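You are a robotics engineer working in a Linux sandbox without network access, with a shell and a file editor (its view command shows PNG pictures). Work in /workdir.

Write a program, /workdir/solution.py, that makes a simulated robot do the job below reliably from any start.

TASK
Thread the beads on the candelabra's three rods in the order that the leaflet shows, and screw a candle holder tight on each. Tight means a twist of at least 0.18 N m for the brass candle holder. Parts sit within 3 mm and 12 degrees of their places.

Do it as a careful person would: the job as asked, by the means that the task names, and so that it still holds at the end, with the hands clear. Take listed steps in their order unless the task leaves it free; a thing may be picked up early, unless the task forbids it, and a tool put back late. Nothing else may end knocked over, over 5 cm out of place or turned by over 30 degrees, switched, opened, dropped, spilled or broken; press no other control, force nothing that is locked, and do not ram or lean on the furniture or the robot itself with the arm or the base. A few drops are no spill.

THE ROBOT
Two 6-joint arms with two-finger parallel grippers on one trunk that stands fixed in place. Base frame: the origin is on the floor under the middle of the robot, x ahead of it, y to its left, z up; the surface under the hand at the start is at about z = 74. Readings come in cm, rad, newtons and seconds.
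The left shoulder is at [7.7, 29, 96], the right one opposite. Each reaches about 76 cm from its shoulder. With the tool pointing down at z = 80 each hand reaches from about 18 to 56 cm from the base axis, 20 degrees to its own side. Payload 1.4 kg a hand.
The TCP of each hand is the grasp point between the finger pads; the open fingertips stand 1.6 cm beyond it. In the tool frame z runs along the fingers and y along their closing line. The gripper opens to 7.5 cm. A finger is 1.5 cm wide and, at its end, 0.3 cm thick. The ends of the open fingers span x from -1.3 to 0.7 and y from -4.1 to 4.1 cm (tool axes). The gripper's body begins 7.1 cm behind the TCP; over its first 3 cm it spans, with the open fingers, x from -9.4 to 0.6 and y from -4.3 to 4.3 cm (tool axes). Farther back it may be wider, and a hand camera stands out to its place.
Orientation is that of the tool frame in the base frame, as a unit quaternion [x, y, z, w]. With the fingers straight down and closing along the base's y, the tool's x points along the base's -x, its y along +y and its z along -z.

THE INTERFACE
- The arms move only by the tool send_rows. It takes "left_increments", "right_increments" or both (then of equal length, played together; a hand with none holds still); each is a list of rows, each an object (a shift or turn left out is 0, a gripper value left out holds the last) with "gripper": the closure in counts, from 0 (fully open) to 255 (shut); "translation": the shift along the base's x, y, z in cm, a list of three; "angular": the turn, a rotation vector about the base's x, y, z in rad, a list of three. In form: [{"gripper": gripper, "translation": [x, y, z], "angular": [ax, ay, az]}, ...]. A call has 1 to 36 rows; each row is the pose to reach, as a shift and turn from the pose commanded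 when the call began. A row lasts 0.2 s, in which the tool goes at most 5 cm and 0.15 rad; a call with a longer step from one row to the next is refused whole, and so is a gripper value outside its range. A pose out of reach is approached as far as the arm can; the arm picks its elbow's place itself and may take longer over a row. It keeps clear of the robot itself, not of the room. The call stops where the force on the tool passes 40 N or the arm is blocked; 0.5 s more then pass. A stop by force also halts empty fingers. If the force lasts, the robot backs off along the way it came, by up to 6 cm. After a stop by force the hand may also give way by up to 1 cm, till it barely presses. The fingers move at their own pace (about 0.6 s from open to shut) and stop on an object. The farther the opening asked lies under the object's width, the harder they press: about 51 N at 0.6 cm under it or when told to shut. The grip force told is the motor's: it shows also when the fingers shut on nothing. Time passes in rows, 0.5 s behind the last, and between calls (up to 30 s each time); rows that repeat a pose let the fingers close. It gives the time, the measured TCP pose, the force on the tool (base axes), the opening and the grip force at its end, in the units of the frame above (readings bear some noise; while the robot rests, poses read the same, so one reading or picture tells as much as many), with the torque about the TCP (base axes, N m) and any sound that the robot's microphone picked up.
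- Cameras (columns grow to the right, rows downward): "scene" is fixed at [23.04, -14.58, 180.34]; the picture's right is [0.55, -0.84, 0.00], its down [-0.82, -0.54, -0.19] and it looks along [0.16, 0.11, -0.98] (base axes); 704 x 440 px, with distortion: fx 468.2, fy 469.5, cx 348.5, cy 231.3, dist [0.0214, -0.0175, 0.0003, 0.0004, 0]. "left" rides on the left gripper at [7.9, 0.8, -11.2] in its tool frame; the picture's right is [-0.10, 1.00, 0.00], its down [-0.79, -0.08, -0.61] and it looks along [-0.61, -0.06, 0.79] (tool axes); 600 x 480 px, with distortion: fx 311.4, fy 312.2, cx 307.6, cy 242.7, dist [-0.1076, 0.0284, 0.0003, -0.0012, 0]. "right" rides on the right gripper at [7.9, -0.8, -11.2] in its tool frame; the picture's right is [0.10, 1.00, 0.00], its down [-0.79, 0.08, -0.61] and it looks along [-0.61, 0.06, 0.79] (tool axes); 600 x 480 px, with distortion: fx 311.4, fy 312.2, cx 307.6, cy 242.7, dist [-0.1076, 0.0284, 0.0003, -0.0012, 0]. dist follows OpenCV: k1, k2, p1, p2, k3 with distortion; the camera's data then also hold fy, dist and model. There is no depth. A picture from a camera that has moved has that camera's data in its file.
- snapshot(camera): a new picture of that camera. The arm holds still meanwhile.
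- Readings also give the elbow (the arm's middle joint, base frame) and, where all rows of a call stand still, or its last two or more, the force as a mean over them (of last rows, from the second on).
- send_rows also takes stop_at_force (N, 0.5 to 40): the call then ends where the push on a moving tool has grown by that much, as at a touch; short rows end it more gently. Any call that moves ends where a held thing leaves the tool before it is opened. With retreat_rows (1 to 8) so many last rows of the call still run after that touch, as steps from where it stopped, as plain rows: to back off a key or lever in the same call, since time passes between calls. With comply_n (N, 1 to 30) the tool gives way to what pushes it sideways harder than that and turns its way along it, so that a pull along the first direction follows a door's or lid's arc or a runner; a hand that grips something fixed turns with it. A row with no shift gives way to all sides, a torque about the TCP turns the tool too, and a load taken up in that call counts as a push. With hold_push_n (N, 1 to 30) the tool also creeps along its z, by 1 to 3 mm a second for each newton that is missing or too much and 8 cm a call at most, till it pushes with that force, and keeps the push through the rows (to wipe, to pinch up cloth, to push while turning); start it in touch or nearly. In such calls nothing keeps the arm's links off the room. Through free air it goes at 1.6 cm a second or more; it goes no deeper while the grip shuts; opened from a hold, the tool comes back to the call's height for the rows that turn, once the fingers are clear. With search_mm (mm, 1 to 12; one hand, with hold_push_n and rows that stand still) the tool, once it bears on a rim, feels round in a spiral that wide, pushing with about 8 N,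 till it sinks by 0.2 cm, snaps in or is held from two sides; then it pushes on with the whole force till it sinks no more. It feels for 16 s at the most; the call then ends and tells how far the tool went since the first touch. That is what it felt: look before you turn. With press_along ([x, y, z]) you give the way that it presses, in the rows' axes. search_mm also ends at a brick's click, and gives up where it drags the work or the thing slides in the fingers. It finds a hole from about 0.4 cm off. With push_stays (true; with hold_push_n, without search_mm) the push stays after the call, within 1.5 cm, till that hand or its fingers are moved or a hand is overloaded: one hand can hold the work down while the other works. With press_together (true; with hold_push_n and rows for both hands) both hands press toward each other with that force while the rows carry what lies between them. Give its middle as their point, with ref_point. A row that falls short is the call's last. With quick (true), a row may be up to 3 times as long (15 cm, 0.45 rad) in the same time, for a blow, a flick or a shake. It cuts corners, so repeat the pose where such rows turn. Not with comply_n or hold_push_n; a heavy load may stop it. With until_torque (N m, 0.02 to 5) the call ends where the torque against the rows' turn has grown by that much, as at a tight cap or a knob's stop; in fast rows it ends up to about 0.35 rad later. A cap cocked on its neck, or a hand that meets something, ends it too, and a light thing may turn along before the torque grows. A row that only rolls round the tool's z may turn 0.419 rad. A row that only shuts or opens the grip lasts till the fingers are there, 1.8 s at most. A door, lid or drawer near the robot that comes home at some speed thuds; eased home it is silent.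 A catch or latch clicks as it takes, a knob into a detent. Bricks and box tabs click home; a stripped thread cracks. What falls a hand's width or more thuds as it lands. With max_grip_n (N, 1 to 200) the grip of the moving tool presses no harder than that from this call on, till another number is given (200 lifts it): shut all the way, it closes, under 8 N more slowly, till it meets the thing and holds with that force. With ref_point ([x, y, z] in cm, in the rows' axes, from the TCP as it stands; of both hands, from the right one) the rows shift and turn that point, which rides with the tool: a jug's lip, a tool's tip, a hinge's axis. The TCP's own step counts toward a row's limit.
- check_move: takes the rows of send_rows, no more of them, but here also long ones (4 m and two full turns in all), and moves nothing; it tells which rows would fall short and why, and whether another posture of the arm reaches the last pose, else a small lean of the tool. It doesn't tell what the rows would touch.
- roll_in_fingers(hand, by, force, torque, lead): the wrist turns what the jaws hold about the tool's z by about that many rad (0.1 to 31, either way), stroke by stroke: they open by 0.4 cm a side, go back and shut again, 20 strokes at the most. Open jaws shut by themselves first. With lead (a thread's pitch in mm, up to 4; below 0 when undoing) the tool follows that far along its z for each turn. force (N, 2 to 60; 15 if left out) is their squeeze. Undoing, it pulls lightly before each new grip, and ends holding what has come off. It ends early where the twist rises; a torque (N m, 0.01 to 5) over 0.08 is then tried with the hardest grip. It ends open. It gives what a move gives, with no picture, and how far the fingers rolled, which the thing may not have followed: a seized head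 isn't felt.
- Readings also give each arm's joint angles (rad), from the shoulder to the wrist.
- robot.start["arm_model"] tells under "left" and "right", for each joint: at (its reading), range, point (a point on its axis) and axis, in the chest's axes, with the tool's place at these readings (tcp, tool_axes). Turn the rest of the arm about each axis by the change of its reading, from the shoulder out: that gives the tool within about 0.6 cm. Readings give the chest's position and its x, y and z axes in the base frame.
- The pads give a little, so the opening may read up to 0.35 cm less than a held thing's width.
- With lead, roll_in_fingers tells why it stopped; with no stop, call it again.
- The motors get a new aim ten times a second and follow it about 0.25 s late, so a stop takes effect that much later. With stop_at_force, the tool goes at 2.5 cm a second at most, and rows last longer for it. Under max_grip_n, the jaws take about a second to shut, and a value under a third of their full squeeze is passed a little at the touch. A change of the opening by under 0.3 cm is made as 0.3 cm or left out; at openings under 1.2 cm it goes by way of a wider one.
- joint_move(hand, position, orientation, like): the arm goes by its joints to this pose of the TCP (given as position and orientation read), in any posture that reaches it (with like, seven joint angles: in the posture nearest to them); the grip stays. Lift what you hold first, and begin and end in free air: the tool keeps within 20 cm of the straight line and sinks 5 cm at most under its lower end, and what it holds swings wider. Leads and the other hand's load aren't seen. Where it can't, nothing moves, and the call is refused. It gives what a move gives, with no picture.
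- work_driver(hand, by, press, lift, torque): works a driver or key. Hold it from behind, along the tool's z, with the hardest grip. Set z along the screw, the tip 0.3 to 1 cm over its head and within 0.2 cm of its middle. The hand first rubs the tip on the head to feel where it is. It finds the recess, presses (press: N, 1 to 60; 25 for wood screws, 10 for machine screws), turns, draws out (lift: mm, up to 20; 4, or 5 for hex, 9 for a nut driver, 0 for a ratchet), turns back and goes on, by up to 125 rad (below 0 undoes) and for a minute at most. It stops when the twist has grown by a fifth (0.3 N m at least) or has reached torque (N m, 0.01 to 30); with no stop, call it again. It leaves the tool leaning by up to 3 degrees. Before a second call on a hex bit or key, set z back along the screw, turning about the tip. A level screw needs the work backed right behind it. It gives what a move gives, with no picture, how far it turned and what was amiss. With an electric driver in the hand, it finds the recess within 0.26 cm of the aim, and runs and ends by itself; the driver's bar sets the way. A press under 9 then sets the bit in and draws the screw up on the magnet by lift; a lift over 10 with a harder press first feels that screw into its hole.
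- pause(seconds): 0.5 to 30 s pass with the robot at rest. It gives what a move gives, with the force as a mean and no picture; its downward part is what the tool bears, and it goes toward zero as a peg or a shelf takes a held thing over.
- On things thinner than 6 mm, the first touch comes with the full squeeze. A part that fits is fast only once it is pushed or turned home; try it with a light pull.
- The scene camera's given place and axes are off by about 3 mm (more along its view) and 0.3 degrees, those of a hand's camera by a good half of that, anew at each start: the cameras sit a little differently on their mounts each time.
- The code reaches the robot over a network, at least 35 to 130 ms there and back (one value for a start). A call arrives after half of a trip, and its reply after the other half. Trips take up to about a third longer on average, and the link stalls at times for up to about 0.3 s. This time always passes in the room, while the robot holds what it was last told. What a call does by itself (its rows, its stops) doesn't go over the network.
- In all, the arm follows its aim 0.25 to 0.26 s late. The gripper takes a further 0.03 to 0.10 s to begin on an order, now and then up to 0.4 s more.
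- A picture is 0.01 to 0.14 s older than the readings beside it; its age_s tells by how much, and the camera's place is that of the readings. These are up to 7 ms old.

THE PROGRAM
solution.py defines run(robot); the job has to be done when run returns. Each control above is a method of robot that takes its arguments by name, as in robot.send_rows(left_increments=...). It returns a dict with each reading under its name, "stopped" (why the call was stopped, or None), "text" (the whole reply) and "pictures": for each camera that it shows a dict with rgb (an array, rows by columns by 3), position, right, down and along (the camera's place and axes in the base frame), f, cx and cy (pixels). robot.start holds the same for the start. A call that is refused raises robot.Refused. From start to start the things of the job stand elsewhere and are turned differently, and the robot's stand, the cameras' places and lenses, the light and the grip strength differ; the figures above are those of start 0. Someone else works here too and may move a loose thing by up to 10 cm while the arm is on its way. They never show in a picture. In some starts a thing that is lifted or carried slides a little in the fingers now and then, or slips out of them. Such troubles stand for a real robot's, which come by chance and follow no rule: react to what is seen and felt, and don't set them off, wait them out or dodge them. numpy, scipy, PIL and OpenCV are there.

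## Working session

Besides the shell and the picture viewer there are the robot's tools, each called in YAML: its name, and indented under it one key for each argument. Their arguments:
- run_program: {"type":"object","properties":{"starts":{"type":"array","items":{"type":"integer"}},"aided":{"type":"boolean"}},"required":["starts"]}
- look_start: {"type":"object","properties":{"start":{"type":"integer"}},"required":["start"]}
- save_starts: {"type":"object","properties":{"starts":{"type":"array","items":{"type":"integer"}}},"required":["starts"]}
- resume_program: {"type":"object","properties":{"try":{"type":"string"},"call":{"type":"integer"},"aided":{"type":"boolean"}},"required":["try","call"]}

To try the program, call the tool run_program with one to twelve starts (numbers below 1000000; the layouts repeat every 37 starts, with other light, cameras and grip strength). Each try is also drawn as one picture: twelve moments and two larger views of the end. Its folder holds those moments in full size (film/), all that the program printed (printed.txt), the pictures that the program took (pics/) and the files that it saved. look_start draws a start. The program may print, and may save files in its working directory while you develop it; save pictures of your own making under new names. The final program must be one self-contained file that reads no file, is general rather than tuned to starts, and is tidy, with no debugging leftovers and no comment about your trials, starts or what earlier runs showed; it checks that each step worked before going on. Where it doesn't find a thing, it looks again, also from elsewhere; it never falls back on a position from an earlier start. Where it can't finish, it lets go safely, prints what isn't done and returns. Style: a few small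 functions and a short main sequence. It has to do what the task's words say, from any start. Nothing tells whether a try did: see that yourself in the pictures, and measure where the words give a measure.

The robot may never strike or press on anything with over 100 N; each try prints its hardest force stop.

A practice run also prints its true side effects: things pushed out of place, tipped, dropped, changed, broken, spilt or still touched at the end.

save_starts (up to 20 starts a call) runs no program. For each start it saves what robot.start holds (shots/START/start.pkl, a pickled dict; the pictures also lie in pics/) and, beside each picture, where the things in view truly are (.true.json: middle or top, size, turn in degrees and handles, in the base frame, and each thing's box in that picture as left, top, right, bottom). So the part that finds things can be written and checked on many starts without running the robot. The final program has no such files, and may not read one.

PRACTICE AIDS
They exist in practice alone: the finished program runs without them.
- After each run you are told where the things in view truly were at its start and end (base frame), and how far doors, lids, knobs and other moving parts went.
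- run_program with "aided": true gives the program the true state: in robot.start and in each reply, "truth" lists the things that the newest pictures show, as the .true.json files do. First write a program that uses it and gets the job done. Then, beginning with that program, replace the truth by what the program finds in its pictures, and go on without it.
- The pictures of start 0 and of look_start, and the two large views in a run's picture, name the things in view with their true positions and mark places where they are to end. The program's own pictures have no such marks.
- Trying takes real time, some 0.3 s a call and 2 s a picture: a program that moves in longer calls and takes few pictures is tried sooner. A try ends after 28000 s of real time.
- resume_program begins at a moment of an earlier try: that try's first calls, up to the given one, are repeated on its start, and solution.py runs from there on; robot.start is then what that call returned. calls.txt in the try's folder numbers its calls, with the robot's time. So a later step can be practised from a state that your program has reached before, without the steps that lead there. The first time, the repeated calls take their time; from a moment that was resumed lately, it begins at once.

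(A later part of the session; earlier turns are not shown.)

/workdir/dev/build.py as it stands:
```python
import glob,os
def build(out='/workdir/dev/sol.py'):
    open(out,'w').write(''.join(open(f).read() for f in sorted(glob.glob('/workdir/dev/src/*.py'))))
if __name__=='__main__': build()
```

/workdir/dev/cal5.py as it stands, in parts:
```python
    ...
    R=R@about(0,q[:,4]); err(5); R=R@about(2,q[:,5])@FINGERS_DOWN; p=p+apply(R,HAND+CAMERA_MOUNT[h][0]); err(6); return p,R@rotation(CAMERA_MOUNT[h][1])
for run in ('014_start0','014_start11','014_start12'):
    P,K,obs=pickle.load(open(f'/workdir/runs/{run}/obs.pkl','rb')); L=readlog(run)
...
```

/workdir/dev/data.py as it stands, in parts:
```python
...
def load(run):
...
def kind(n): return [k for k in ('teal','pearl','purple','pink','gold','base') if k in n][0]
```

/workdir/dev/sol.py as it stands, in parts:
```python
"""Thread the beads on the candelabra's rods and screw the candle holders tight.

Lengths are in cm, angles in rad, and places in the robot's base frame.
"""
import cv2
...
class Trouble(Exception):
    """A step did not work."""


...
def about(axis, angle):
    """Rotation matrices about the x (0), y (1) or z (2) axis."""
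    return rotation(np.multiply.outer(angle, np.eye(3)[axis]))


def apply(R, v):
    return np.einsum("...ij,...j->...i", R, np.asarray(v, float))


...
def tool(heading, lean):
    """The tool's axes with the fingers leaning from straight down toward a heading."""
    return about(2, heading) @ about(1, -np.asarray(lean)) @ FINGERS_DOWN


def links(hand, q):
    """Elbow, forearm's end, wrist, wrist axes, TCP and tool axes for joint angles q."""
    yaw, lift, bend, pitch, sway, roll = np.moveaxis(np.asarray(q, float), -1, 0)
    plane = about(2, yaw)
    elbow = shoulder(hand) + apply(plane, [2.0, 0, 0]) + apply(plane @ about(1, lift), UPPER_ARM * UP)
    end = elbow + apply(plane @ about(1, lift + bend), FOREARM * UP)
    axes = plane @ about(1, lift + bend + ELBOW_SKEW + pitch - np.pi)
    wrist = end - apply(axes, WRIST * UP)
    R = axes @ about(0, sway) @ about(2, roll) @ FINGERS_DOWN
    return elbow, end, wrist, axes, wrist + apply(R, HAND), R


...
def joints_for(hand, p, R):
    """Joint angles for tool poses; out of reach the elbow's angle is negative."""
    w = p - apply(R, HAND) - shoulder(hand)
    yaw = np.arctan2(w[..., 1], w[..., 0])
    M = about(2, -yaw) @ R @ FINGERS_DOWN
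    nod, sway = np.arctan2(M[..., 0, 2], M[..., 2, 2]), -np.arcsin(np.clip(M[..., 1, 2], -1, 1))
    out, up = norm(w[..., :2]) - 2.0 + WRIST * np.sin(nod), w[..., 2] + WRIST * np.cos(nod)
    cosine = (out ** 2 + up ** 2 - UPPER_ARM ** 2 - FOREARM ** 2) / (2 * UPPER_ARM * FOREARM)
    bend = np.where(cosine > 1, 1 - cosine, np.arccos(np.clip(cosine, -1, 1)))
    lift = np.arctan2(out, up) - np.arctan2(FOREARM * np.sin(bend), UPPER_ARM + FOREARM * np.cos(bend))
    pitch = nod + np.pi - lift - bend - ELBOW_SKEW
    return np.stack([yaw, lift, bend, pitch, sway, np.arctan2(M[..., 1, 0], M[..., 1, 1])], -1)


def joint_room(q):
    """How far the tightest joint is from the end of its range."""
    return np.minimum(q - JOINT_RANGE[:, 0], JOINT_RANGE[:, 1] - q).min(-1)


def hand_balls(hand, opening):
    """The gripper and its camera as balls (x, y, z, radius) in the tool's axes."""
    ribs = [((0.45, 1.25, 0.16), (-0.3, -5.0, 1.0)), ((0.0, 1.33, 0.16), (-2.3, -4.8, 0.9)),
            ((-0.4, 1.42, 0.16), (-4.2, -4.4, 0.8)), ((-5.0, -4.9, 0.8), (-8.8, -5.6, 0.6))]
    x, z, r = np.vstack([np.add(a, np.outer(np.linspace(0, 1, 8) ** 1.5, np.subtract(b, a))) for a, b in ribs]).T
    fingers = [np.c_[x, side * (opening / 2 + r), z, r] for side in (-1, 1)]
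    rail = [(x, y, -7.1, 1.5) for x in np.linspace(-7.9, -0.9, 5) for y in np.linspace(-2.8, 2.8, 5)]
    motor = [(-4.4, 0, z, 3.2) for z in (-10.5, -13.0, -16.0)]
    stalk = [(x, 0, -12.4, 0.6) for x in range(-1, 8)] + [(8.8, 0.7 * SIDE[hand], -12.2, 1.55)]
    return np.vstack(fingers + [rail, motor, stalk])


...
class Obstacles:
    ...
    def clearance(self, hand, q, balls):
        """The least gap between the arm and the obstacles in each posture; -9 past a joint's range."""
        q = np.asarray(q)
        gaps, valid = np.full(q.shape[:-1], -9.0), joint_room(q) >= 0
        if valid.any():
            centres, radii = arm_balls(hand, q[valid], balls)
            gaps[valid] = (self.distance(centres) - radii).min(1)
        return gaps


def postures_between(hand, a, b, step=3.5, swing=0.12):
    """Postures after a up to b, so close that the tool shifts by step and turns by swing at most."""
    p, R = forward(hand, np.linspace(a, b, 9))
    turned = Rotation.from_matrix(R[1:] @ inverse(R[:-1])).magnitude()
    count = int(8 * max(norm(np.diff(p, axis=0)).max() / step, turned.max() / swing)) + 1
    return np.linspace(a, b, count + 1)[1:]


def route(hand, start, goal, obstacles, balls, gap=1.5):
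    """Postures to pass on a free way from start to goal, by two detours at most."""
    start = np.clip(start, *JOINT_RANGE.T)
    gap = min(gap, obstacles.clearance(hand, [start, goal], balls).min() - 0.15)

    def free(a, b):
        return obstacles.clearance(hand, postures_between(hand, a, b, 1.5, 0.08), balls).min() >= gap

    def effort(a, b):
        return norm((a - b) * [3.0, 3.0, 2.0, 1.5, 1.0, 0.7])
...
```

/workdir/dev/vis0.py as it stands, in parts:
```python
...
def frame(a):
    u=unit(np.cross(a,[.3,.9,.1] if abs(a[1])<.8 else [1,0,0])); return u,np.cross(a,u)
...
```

View /workdir/pics/a.png

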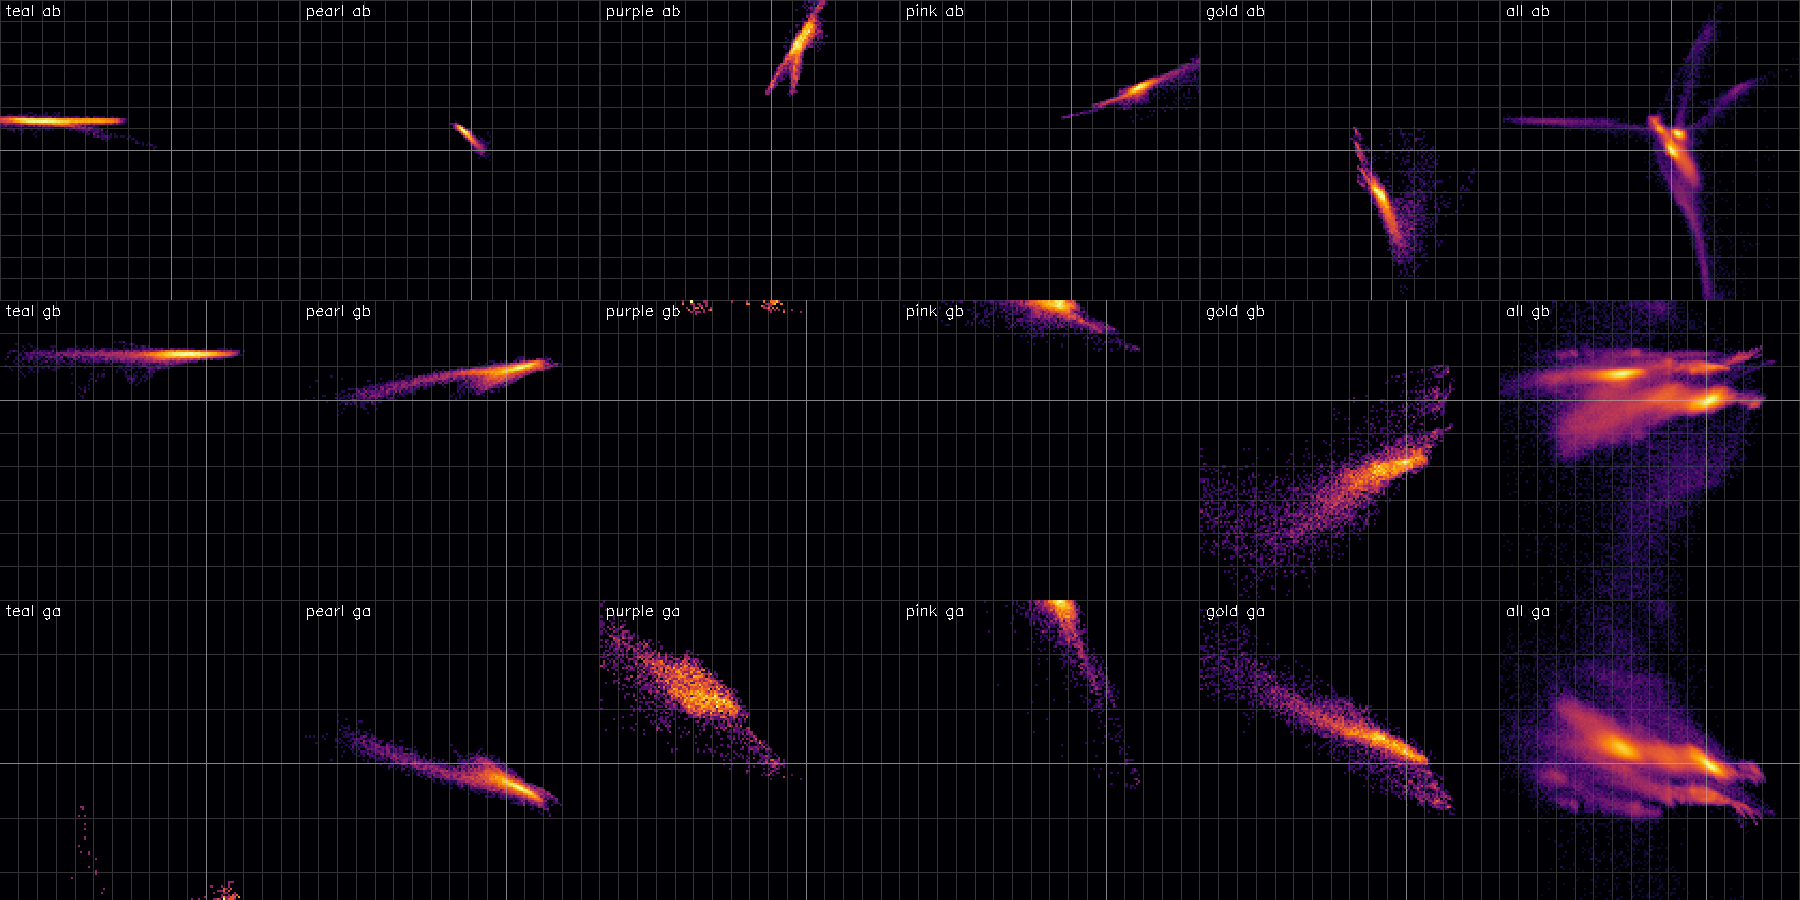

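```bash
cd /workdir/dev/src; cat > a_core.py <<'EOF'
"""Thread the beads on the candelabra's rods and screw the candle holders tight.

Lengths are in cm, angles in rad, and places in the robot's base frame.
"""
import cv2
import numpy as np
from scipy.ndimage import gaussian_filter1d
from scipy.optimize import least_squares
from scipy.spatial.distance import cdist
from scipy.spatial.transform import Rotation

UP = np.array([0.0, 0.0, 1.0])
DEG = np.pi / 180


class Trouble(Exception):
    """A step did not work."""


def norm(v):
    return np.linalg.norm(v, axis=-1)


def unit(v):
    return np.asarray(v, float) / np.maximum(norm(v), 1e-9)[..., None]


def rotation(vector):
    vector = np.array(vector, float)
    return Rotation.from_rotvec(vector.reshape(-1, 3)).as_matrix().reshape(vector.shape + (3,))


def about(axis, angle):
    """Rotation matrices about the x (0), y (1) or z (2) axis."""
    i, j = (axis + 1) % 3, (axis + 2) % 3
    R = np.zeros(np.shape(angle) + (3, 3))
    R[..., axis, axis] = 1
    R[..., i, i] = R[..., j, j] = np.cos(angle)
    R[..., j, i] = np.sin(angle)
    R[..., i, j] = -R[..., j, i]
    return R


def axes_along(axis):
    """The least rotation that turns the z axis to this direction."""
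    return about(2, bearing(axis)) @ about(1, np.arccos(np.clip(axis[..., 2], -1, 1))) @ about(2, -bearing(axis))


def apply(R, v):
    return np.einsum("...ij,...j->...i", R, np.asarray(v, float))


def inverse(R):
    return np.swapaxes(R, -1, -2)


def bearing(v):
    return np.arctan2(v[..., 1], v[..., 0])


def wrap(angle):
    return (angle + np.pi) % (2 * np.pi) - np.pi


# ---------------------------------------------------------------- the arms' geometry

SIDE = {"left": 1, "right": -1}
FINGERS_DOWN = np.diag([-1.0, 1.0, -1.0])
UPPER_ARM, FOREARM, WRIST, HAND = 26.4, np.hypot(24.5, 6.0), 7.4, np.array([4.4, 0.0, 16.63])
ELBOW_SKEW = np.arctan2(6.0, 24.5)
JOINT_RANGE = np.array([[-1.9, 1.9], [-1.2, 1.9], [0.2, 2.55], [-1.42, 1.42], [-1.35, 1.35], [-1.9, 1.9]])
JOINT_STIFFNESS = np.array([8000.0, 8000.0, 8000.0, 1000.0, 1000.0, 1000.0])  # N cm / rad
CAMERA_MOUNT = {"left": ([7.818, 0.600, -11.205], [-0.4966, -0.5476, 1.6016]),
                "right": ([7.834, -0.784, -11.222], [-0.5338, -0.4842, 1.4155])}


def tool(heading, lean):
    """The tool's axes with the fingers leaning from straight down toward a heading."""
    return about(2, heading) @ about(1, -np.asarray(lean)) @ FINGERS_DOWN


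def links(shoulder, q):
    """Elbow, forearm's end, wrist, wrist axes, TCP and tool axes for joint angles q."""
    yaw, lift, bend, pitch, sway, roll = np.moveaxis(np.asarray(q, float), -1, 0)
    plane = about(2, yaw)
    elbow = shoulder + apply(plane, [2.0, 0, 0]) + apply(plane @ about(1, lift), UPPER_ARM * UP)
    end = elbow + apply(plane @ about(1, lift + bend), FOREARM * UP)
    axes = plane @ about(1, lift + bend + ELBOW_SKEW + pitch - np.pi)
    wrist = end - apply(axes, WRIST * UP)
    R = axes @ about(0, sway) @ about(2, roll) @ FINGERS_DOWN
    return elbow, end, wrist, axes, wrist + apply(R, HAND), R


def forward(shoulder, q):
    return links(shoulder, q)[4:]


def joints_for(shoulder, p, R):
    """Joint angles for tool poses; out of reach the elbow's angle is negative."""
    w = p - apply(R, HAND) - shoulder
    yaw = bearing(w)
    M = about(2, -yaw) @ R @ FINGERS_DOWN
    nod, sway = np.arctan2(M[..., 0, 2], M[..., 2, 2]), -np.arcsin(np.clip(M[..., 1, 2], -1, 1))
    out, up = norm(w[..., :2]) - 2.0 + WRIST * np.sin(nod), w[..., 2] + WRIST * np.cos(nod)
    cosine = (out ** 2 + up ** 2 - UPPER_ARM ** 2 - FOREARM ** 2) / (2 * UPPER_ARM * FOREARM)
    bend = np.where(cosine > 1, 1 - cosine, np.arccos(np.clip(cosine, -1, 1)))
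    lift = np.arctan2(out, up) - np.arctan2(FOREARM * np.sin(bend), UPPER_ARM + FOREARM * np.cos(bend))
    pitch = nod + np.pi - lift - bend - ELBOW_SKEW
    return np.stack([yaw, lift, bend, pitch, sway, np.arctan2(M[..., 1, 0], M[..., 1, 1])], -1)


def joint_room(q):
    """How far the tightest joint is from the end of its range."""
    return np.minimum(q - JOINT_RANGE[:, 0], JOINT_RANGE[:, 1] - q).min(-1)


def sag(q):
    """How far the joints give under the arm's weight beyond what the motors read."""
    _, lift, bend, pitch, sway, _ = np.moveaxis(np.asarray(q, float), -1, 0)
    nod = lift + bend + ELBOW_SKEW + pitch - np.pi
    hand = -np.sin(nod) * (0.8 + 0.6 * np.cos(sway))
    fore = hand + 5.2 * np.sin(lift + bend)
    torques = [0 * nod, fore + 8.3 * np.sin(lift), fore, hand, -0.6 * np.sin(sway) * np.cos(nod), 0 * nod]
    return np.stack(torques, -1) * [0, 0.0007, 0.001, 0.006, 0.012, 0]


def hand_balls(hand, opening):
    """The gripper and its camera as balls (x, y, z, radius) in the tool's axes."""
    ribs = [((0.45, 1.25, 0.16), (-0.3, -5.0, 1.0)), ((0.0, 1.33, 0.16), (-2.3, -4.8, 0.9)),
            ((-0.4, 1.42, 0.16), (-4.2, -4.4, 0.8)), ((-5.0, -4.9, 0.8), (-8.8, -5.6, 0.6))]
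    x, z, r = np.vstack([np.add(a, np.outer(np.linspace(0, 1, 8) ** 1.5, np.subtract(b, a))) for a, b in ribs]).T
    fingers = [np.c_[x, side * (opening / 2 + r), z, r] for side in (-1, 1)]
    rail = [(x, y, -7.1, 1.5) for x in np.linspace(-7.9, -0.9, 5) for y in np.linspace(-2.8, 2.8, 5)]
    motor = [(-4.4, 0, z, 3.2) for z in (-10.5, -13.0, -16.0)]
    stalk = [(x, 0, -12.4, 0.6) for x in range(-1, 8)] + [(8.8, 0.7 * SIDE[hand], -12.2, 1.55)]
    return np.vstack(fingers + [rail, motor, stalk])


def arm_balls(shoulder, q, balls):
    """Centres (postures, balls, 3) and radii of the hand's balls, the wrist and the forearm."""
    elbow, end, wrist, axes, p, R = links(shoulder, np.atleast_2d(q))
    arm = [wrist + apply(axes, [6.3, 0, 2.3])] + [end + t * (elbow - end) for t in np.linspace(0, 1, 6)]
    centres = np.concatenate([p[:, None] + balls[:, :3] @ inverse(R), np.stack(arm, 1)], 1)
    return centres, np.r_[balls[:, 3], np.full(len(arm), 4.6)]


# ---------------------------------------------------------------- obstacles and routes

class Obstacles:
    """Boxes (middle, axes, half sizes) and balls (x, y, z, radius) that an arm keeps away from."""

    def __init__(self, shoulder, boxes, balls):
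        self.shoulder, self.boxes, self.balls = shoulder, boxes, np.reshape(balls, (-1, 4))

    def distance(self, points):
        flat = points.reshape(-1, 3)
        least = (cdist(flat, self.balls[:, :3]) - self.balls[:, 3]).min(1, initial=50.0)
        for middle, axes, half in self.boxes:
            d = np.abs((flat - middle) @ axes) - half
            least = np.minimum(least, norm(np.maximum(d, 0)) + np.minimum(d.max(1), 0))
        return least.reshape(points.shape[:-1])

    def gap(self, q, balls):
        """The least gap between the arm and the obstacles in each posture; -9 past a joint's range."""
        q = np.asarray(q)
        gaps, valid = np.full(q.shape[:-1], -9.0), joint_room(q) >= 0
        if valid.any():
            centres, radii = arm_balls(self.shoulder, q[valid], balls)
            gaps[valid] = (self.distance(centres) - radii).min(1)
        return gaps


def postures_between(a, b, step=3.5, swing=0.12):
    """Postures after a up to b, so close that the tool shifts by step and turns by swing at most."""
    p, R = forward(0, np.linspace(a, b, 9))
    turned = Rotation.from_matrix(R[1:] @ inverse(R[:-1])).magnitude()
    count = int(8 * max(norm(np.diff(p, axis=0)).max() / step, turned.max() / swing)) + 1
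    return np.linspace(a, b, count + 1)[1:]


def route(start, goal, obstacles, balls, gap=1.5):
    """Postures to pass on a free way from start to goal, by two detours at most."""
    start = np.clip(start, *JOINT_RANGE.T)
    gap = min(gap, obstacles.gap([start, goal], balls).min() - 0.15)

    def free(a, b):
        return obstacles.gap(postures_between(a, b, 1.5, 0.08), balls).min() >= gap

    def effort(a, b):
        return norm((a - b) * [3.0, 3.0, 2.0, 1.5, 1.0, 0.7])

    if free(start, goal):
        return [goal]
    random = np.random.default_rng(0)
    stops = start + random.uniform(0, 1, (600, 1)) * (goal - start)
    stops += random.uniform(0.1, 0.7, (600, 1)) * (random.normal(size=(600, 6)) * 0.7 - [0, 0.7, 0, 0, 0, 0])
    stops = stops[obstacles.gap(stops, balls) > 2.5]
    firsts, lasts = [], []
    for stop in stops[np.argsort(effort(start, stops) + effort(stops, goal))]:
        first, last = free(start, stop), free(stop, goal)
        if first and last:
            return [stop, goal]
        pairs = [(stop, b) for b in lasts[-5:] if first] + [(a, stop) for a in firsts[-5:] if last]
        for a, b in pairs:
            if free(a, b):
                return [a, b, goal]
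        firsts += [stop] * int(first)
        lasts += [stop] * int(last)
    raise Trouble("found no free way for the arm")
EOF
cat > b_view.py <<'EOF'


# ---------------------------------------------------------------- pictures

def tint(rgb):
    """Red and blue against green, and the green level, all as logarithms."""
    log = np.log(cv2.GaussianBlur(rgb, (0, 0), 0.8) + 6)
    return log - log[..., 1:2] * np.float32([1, 0, 1])


def wood_tint(views):
    """The tint of the table's wood in these pictures, which stands for their light and colour cast."""
    t = np.vstack([tint(view.rgb)[:200:3, ::3].reshape(-1, 3) for view in views])
    return np.median(t[(abs(t[:, 0] - 0.2) < 0.15) & (abs(t[:, 2] + 0.33) < 0.17) & (t[:, 1] > np.median(t[:, 1]) - 0.2)], 0)


def likeness(t, colour):
    """How much a tint, taken against the wood's, looks like a colour: 0 to 1."""
    red, level, blue = np.moveaxis(t, -1, 0)
    margins = {"teal": [(-0.5 - red) / 0.3],
               "purple": [(blue - 0.55) / 0.25, (blue - red - 0.35) / 0.2],
               "pink": [(red - 0.28) / 0.2, (blue - 0.3) / 0.15, (red + 0.35 - blue) / 0.2],
               "gold": [(0.14 * np.minimum(level, 0.3) - 0.19 - blue) / 0.15],
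               "pale": [(blue - 0.085) / 0.08, (level + 0.6) / 0.3, (0.2 - abs(red + 0.07)) / 0.1],
               "felt": [(blue - 0.06) / 0.08, (-0.55 - level) / 0.3, (0.15 - abs(red - 0.08)) / 0.08]}[colour]
    return np.clip(0.5 + np.min(margins, 0), 0, 1)


def sample(image, pixels):
    """The image at pixel places; 0 outside it."""
    flat = np.float32(pixels).reshape(-1, pixels.shape[-2], 2)
    return cv2.remap(image, flat, None, cv2.INTER_LINEAR).reshape(pixels.shape[:-1] + image.shape[2:])


class View:
    """A picture from a hand's camera, with the joint readings at which it was taken."""

    def __init__(self, arm, picture):
        self.arm, self.rgb, self.maps = arm, np.float32(picture["rgb"]), {}
        self.focal = np.array([picture["f"], picture["fy"]])
        self.centre = np.array([picture["cx"], picture["cy"]])
        self.lens = np.array(picture["dist"], float)
        axes = Rotation.from_matrix(np.transpose([picture[k] for k in ("right", "down", "along")])).as_matrix()
        place, turn = CAMERA_MOUNT[arm.hand]
        R = axes @ rotation(turn).T
        self.reading = joints_for(arm.read_shoulder, picture["position"] - R @ place, R)
        self.place()

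    def place(self):
        self.p, self.R = self.arm.camera(self.arm.corrected(self.reading))

    def like(self, colour):
        if colour not in self.maps:
            self.maps[colour] = likeness(tint(self.rgb) - self.arm.wood, colour)
        return self.maps[colour]

    def project(self, points):
        local = (points - self.p) @ self.R
        xy = local[..., :2] / np.maximum(local[..., 2:], 0.01)
        r2 = np.minimum((xy ** 2).sum(-1, keepdims=True), 4.0)
        k1, k2, p1, p2 = self.lens[:4]
        skew = 2 * xy * (xy @ [p2, p1])[..., None] + r2 * [p2, p1]
        return (xy * (1 + k1 * r2 + k2 * r2 ** 2) + skew) * self.focal + self.centre

    def sight_lines(self, pixels):
        """Directions in the camera's own axes."""
        xy = ((np.reshape(pixels, (-1, 2)) - self.centre) / self.focal)[:, None]
        xy = cv2.undistortPointsIter(xy, np.eye(3), self.lens, None, None, (3, 30, 1e-9))[:, 0]
        return unit(np.c_[xy, np.ones(len(xy))])

    def shows(self, points):
        """Whether points lie in the picture and are not behind the open gripper."""
        u, v = np.moveaxis(self.project(points), -1, 0)
        above = 190 + np.maximum(abs(u - 305) - 100, 0) * 0.8
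        return (abs(u - 300) < 295) & (v > 4) & ((v < above) | ((abs(u - 308) < 65) & (v < 330)))
EOF
cat > c_parts.py <<'EOF'


# ---------------------------------------------------------------- the parts and their outlines

def ball_profile(radius, half):
    angles = np.linspace(-1, 1, 13) * np.arcsin(half / radius)
    return np.c_[radius * np.cos(angles), radius * np.sin(angles)]


def turned(profile):
    """Points on a convex solid, from the (radius, height) pairs of its side."""
    r, h = np.transpose(profile)[..., None]
    around = np.linspace(0, 2 * np.pi, 48, endpoint=False)
    return np.stack([r * np.cos(around), r * np.sin(around), h + 0 * around], -1).reshape(-1, 3)


class Kind:
    """A sort of part: its colour, its convex pieces round the z axis, and its size in pictures."""

    def __init__(self, name, colour, size, *profiles):
        self.name, self.colour, self.size = name, colour, size
        self.pieces = [turned(profile) for profile in profiles]
        self.points = np.vstack(self.pieces)
        self.bottom, self.top = self.points[:, 2].min(), self.points[:, 2].max()
        self.radius = self.points[:, 0].max()


BARREL = np.linspace(-1, 1, 9)
TEAL = Kind("teal bead", "teal", 1.6, ball_profile(1.6, 1.5))
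PEARL = Kind("pearl", "pale", 1.17, ball_profile(1.2, 1.07))
PURPLE = Kind("purple bead", "purple", 1.1, np.c_[1.0 - 0.32 * BARREL ** 2, 1.3 * BARREL])
PINK = Kind("pink bead", "pink", 1.22, [(0.7, -0.9), (1.29, -0.3), (1.29, 0.3), (0.7, 0.9)])
GOLD = Kind("gold spacer", "gold", 0.92, [(0.8, -0.55), (0.95, -0.4), (0.95, 0.4), (0.8, 0.55)])
HOLDER = Kind("candle holder", "gold", 2.1, [(1.02, -2.0), (1.02, -0.85)],
              [(1.02, -0.85), (2.0, -0.5), (2.0, -0.35)], [(1.3, -0.4), (1.3, 1.8)])
KINDS = [TEAL, PEARL, PURPLE, PINK, GOLD, HOLDER]
TABLE, MAT, MARBLE = 74.0, 75.1, 77.3


def blobs(view):
    """Patches that may be parts: (kind, direction in the camera's axes, angular radius)."""
    found = []
    for colour in sorted({kind.colour for kind in KINDS}):
        mask = np.uint8(view.like(colour) > 0.5)
        mask = cv2.morphologyEx(cv2.morphologyEx(mask, cv2.MORPH_CLOSE, np.ones((3, 3))), cv2.MORPH_OPEN, np.ones((3, 3)))
        for contour in cv2.findContours(mask, cv2.RETR_EXTERNAL, cv2.CHAIN_APPROX_SIMPLE)[0]:
            hull = cv2.convexHull(contour)[:, 0]
            area = cv2.contourArea(hull)
            if not 25 < area < 20000 or cv2.contourArea(contour) < 0.6 * area or (hull < 2).any() or (hull > [597, 400]).any():
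                continue
            lines = view.sight_lines(hull + 0.5 * unit(hull - hull.mean(0)))
            axes = axes_along(unit(lines.mean(0)))
            flat = np.float32((lines @ axes)[:, :2] / (lines @ axes)[:, 2:])
            m, (_, sides, _) = cv2.moments(1000 * flat), cv2.minAreaRect(flat)
            line = axes @ unit([m["m10"] / m["m00"], m["m01"] / m["m00"], 1000])
            radius, drop = np.sqrt(m["m00"] / np.pi) / 1000, -(view.R @ line)[2]
            if drop > 0.1 and max(sides) < 2.1 * min(sides):
                size = radius * (view.p[2] - MAT - 0.8) / drop
                found += [(kind, line, radius) for kind in KINDS if kind.colour == colour and 0.68 < size / kind.size < 1.35]
    return found


class Sightings:
    """The blobs of several pictures, and the things that they belong to."""

    def __init__(self, views):
        self.views = views
        rows = [(i, KINDS.index(kind), line, radius) for i, view in enumerate(views) for kind, line, radius in blobs(view)]
        if not rows:
            raise Trouble("saw no parts")
        self.view, self.kind, self.line, self.radius = map(np.array, zip(*rows))

    def rays(self):
        eyes, axes = np.array([v.p for v in self.views]), np.array([v.R for v in self.views])
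        return eyes[self.view], apply(axes[self.view], self.line)

    def groups(self, slack, least):
        """Sets of blobs, one from a picture at most, whose rays meet within an angle of slack."""
        eyes, rays = self.rays()
        seeds = np.vstack([eyes + rays * ((z - eyes[:, 2]) / rays[:, 2])[:, None] for z in (74.7, 76.2, 78.3)])
        miss = norm(unit(seeds[:, None] - eyes) - rays) / slack
        size = self.radius * cdist(seeds, eyes) / np.array([k.size for k in KINDS])[self.kind]
        votes = np.clip(1 - miss ** 2, 0, 1) * (np.tile(self.kind, 3)[:, None] == self.kind) * (abs(np.log(size)) < 0.3 + 2 * slack)
        groups = []
        while votes.any():
            best = votes[votes.sum(1).argmax()].copy()
            members = [max(np.flatnonzero(self.view == i), key=best.__getitem__) for i in np.unique(self.view[best > 0])]
            votes[:, members] = 0
            votes[np.add.outer(np.arange(3) * len(rays), members).ravel()] = 0
            if len(members) >= least:
                groups.append(np.array(members))
        return groups


def meeting_points(eyes, rays, group):
    """Where the rays of each group come closest, drawn slightly toward the height of the mat."""
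    across = (np.eye(3) - rays[:, :, None] * rays[:, None]) * (rays[:, 2] / (eyes[:, 2] - TABLE))[:, None, None] ** 2
    A, b = np.zeros((group.max() + 1, 3, 3)) + np.diag(1e-6 * UP), np.zeros((group.max() + 1, 3)) + 76e-6 * UP
    np.add.at(A, group, across)
    np.add.at(b, group, apply(across, eyes))
    return np.linalg.solve(A, b[..., None])[..., 0]


def calibrate(arms, seen, slacks):
    """Fit the arms' errors so that the rays to each bead meet, at a height at which it can lie."""
    spread = np.tile([0.04] * 6 + [0.8] * 3 + [0.2] * 3, 2)
    errors = np.concatenate([arm.errors for arm in arms])
    readings = np.array([view.reading for view in seen.views])[seen.view]
    owner = np.array([arms.index(view.arm) for view in seen.views])[seen.view]
    half = np.array([kind.top for kind in KINDS])[seen.kind]

    def misses(x, rows, group, slack):
        eyes, rays = np.zeros((2, len(rows), 3))
        for i, arm in enumerate(arms):
            arm.errors, own = x[12 * i:12 * i + 12], owner[rows] == i
            eyes[own], axes = arm.camera(arm.corrected(readings[rows[own]]))
            rays[own] = apply(axes, seen.line[rows[own]])
        points = meeting_points(eyes, rays, group)[group]
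        foot = points[:, 2] - half[rows]
        height = np.where(slack > 0.03, (foot - MAT + 0.3) / 2, np.minimum(abs(foot - MAT), abs(foot - TABLE)) / 0.5)
        noise = max(slack / 5, 0.003)
        return np.r_[(unit(points - eyes) - rays).ravel() / noise, height]

    def softened(x, *args):
        r = misses(x, *args)
        return np.r_[np.sign(r) * np.sqrt(np.log1p(r ** 2)), x / spread]

    for slack in slacks:
        groups = [g for g in seen.groups(slack, 3) if KINDS[seen.kind[g[0]]] is not HOLDER]
        if len(groups) < 6:
            raise Trouble("saw too few beads to calibrate the arms")
        rows, group = np.concatenate(groups), np.repeat(np.arange(len(groups)), [len(g) for g in groups])
        errors = least_squares(softened, errors, x_scale=spread, max_nfev=12, args=(rows, group, slack)).x
        misses(errors, rows, group, slack)
        for view in seen.views:
            view.place()
EOF
cat > e_arm.py <<'EOF'


# ---------------------------------------------------------------- driving an arm

class Arm:
    """One arm, driven by its true joint angles.

    Its errors are six joint offsets, a shift of the shoulder and a shift of the camera on its mount.
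    """

    def __init__(self, robot, hand):
        self.robot, self.hand = robot, hand
        self.read_shoulder = np.array([6.0, 30.0 * SIDE[hand], 96.0])
        self.errors, self.wood = np.zeros(12), None
        self.read(robot.start)
        self.aim = self.reading

    @property
    def shoulder(self):
        return self.read_shoulder + self.errors[6:9]

    @property
    def q(self):
        return self.corrected(self.reading)

    @property
    def pose(self):
        return forward(self.shoulder, self.q)

    def corrected(self, reading):
        return reading + self.errors[:6] + sag(reading + self.errors[:6])

    def joints(self, p, R):
        return joints_for(self.shoulder, p, R)

    def camera(self, q):
        place, turn = CAMERA_MOUNT[self.hand]
        p, R = forward(self.shoulder, q)
        return p + apply(R, place + self.errors[9:]), R @ rotation(turn)

    def read(self, reply):
        R = Rotation.from_quat(reply[self.hand + "_orientation"]).as_matrix()
        self.reading = joints_for(self.read_shoulder, np.array(reply[self.hand + "_position"]), R)
        self.opening = reply[self.hand + "_gripper_width"]
        self.reply = reply

    def view(self):
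        return View(self, self.robot.snapshot(camera=self.hand)["pictures"][self.hand])

    def send(self, postures, opening=None, **options):
        """Command true postures, one to a row. Tells why the robot stopped, if it did."""
        aims = np.asarray(postures) - self.errors[:6] - sag(postures)
        for begin in range(0, len(aims), 36):
            batch = aims[begin:begin + 36]
            (p0, R0), (p, R) = forward(self.read_shoulder, self.aim), forward(self.read_shoulder, batch)
            rows = [{"translation": shift.tolist(), "angular": turn.tolist()}
                    for shift, turn in zip(p - p0, Rotation.from_matrix(R @ R0.T).as_rotvec())]
            if opening is not None:
                rows[0]["gripper"] = int(round(255 * (1 - np.clip(opening / 7.5, 0, 1))))
            self.read(self.robot.send_rows(**{self.hand + "_increments": rows}, **options))
            stopped = self.reply["stopped"] or next((key for key in self.reply if "out of reach" in key), None)
            self.aim = self.reading if stopped else batch[-1]
            if stopped:
                return stopped

    def go(self, stops, step=3.5, **options):
        stops = [self.corrected(self.aim)] + list(stops)
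        return self.send(np.vstack([postures_between(a, b, step) for a, b in zip(stops, stops[1:])]), **options)
EOF
cd ..; python3 build.py; cat > t_cal.py <<'EOF'
from data import *
import time
def umeyama(A,B):
    a,b=A.mean(0),B.mean(0); R=Rotation.align_vectors(B-b,A-a)[0]; return R,b-R.apply(a)
def score(seen,T,slack=.015):
    eyes,rays=seen.rays(); G=seen.groups(slack,3); X=meeting_points(eyes[np.concatenate(G)],rays[np.concatenate(G)],np.repeat(np.arange(len(G)),[len(g) for g in G]))
    P=np.array([t['centre'] for t in T]); D=cdist(P,X); j=D.argmin(1); ok=D.min(1)<3; R,t=umeyama(X[j][ok],P[ok]); e=norm(R.apply(X[j])+t-P)
    return G,X,R,t,e
if __name__=='__main__':
  for run in ('014_start0','014_start11','014_start12'):
    arms,V,L=load(run); A=list(arms.values())
    for a in A: a.wood=wood_tint([v for v in V if v.arm is a])
    t0=time.time(); seen=Sightings(V[::2]); t1=time.time(); calibrate(A,seen,(.15,.1,.06,.03,.02,.012)); print(run,len(seen.view),t1-t0,time.time()-t1)
    for a in A: print(a.errors)
    G,X,R,t,e=score(seen,L[0]['r']['truth'][1:]); print(R.as_rotvec(),t,e)
    print([(KINDS[seen.kind[g[0]]].name[:4],len(g)) for g in G])
EOF
python3 t_cal.py
```

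```text
014_start0 520 4.136941194534302 1.7591369152069092
[ 0.017  0.007 -0.002  0.083 -0.006 -0.051  0.094  0.641 -0.368  0.266  0.186 -0.505]
[ 0.002  0.004  0.006  0.025  0.081 -0.038 -0.094 -0.641  0.376  0.078  0.218 -0.107]
[-0.    -0.014 -0.014] [ 2.815 -0.364 -0.584] [0.365 0.058 0.112 0.269 0.056 0.188 0.087 0.197 0.136 0.263 0.201 0.105 0.158 0.134 0.231]
[('teal', 28), ('pear', 24), ('pear', 22), ('purp', 21), ('purp', 20), ('pink', 22), ('gold', 21), ('purp', 21), ('teal', 23), ('pink', 18), ('pear', 20), ('pear', 20), ('teal', 18), ('cand', 13), ('gold', 16), ('gold', 13), ('gold', 14), ('pink', 12), ('cand', 9), ('cand', 8), ('gold', 7), ('cand', 6), ('cand', 6), ('gold', 5), ('gold', 6), ('cand', 5), ('gold', 5), ('gold', 5), ('cand', 4), ('cand', 4), ('gold', 4), ('gold', 3)]
014_start11 564 3.35361385345459 1.7459743022918701
[-0.005  0.003  0.004 -0.024 -0.033 -0.039  0.009 -0.142  0.282 -0.016  0.131 -0.279]
[-0.009 -0.006  0.009  0.008 -0.023  0.048 -0.009  0.142 -0.048 -0.319  0.133  0.162]
[-0.002 -0.014  0.014] [ 1.287  0.064 -0.572] [0.221 0.079 0.104 0.205 0.079 0.192 0.057 0.212 0.085 0.137 0.065 0.042 0.139 0.137 0.187]
[('pear', 27), ('teal', 28), ('purp', 28), ('purp', 27), ('teal', 27), ('pink', 22), ('pink', 22), ('purp', 23), ('pear', 23), ('teal', 23), ('gold', 20), ('gold', 20), ('pear', 21), ('cand', 15), ('pear', 16), ('cand', 12), ('cand', 11), ('pink', 10), ('gold', 10), ('cand', 9), ('gold', 10), ('gold', 10), ('cand', 9), ('gold', 9), ('gold', 7), ('gold', 8), ('gold', 5), ('gold', 7), ('gold', 5), ('gold', 6), ('cand', 5), ('cand', 5), ('cand', 4), ('gold', 5), ('pink', 4), ('gold', 3)]
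014_start12 549 3.103774070739746 1.5446066856384277
[ 0.     0.003 -0.     0.016  0.004  0.015 -0.015  0.113  0.29   0.12   0.262  0.298]
[ 0.003  0.004  0.003 -0.003  0.023  0.018  0.015 -0.114  0.303 -0.088  0.151 -0.268]
[-0.004 -0.021 -0.007] [ 2.239 -0.312 -0.973] [0.12  0.051 0.14  0.089 0.066 0.145 0.185 0.193 0.111 0.262 0.111 0.131 0.104 0.165 0.112]
[('pear', 30), ('pear', 28), ('teal', 28), ('purp', 28), ('pear', 29), ('teal', 30), ('purp', 28), ('teal', 24), ('cand', 22), ('gold', 27), ('pink', 19), ('pink', 17), ('pink', 15), ('cand', 15), ('purp', 16), ('gold', 18), ('gold', 11), ('pear', 11), ('gold', 10), ('gold', 12), ('cand', 9), ('gold', 10), ('gold', 10), ('cand', 9), ('cand', 8), ('cand', 7), ('gold', 5), ('cand', 4), ('cand', 3), ('gold', 3), ('cand', 4), ('gold', 3)]
```

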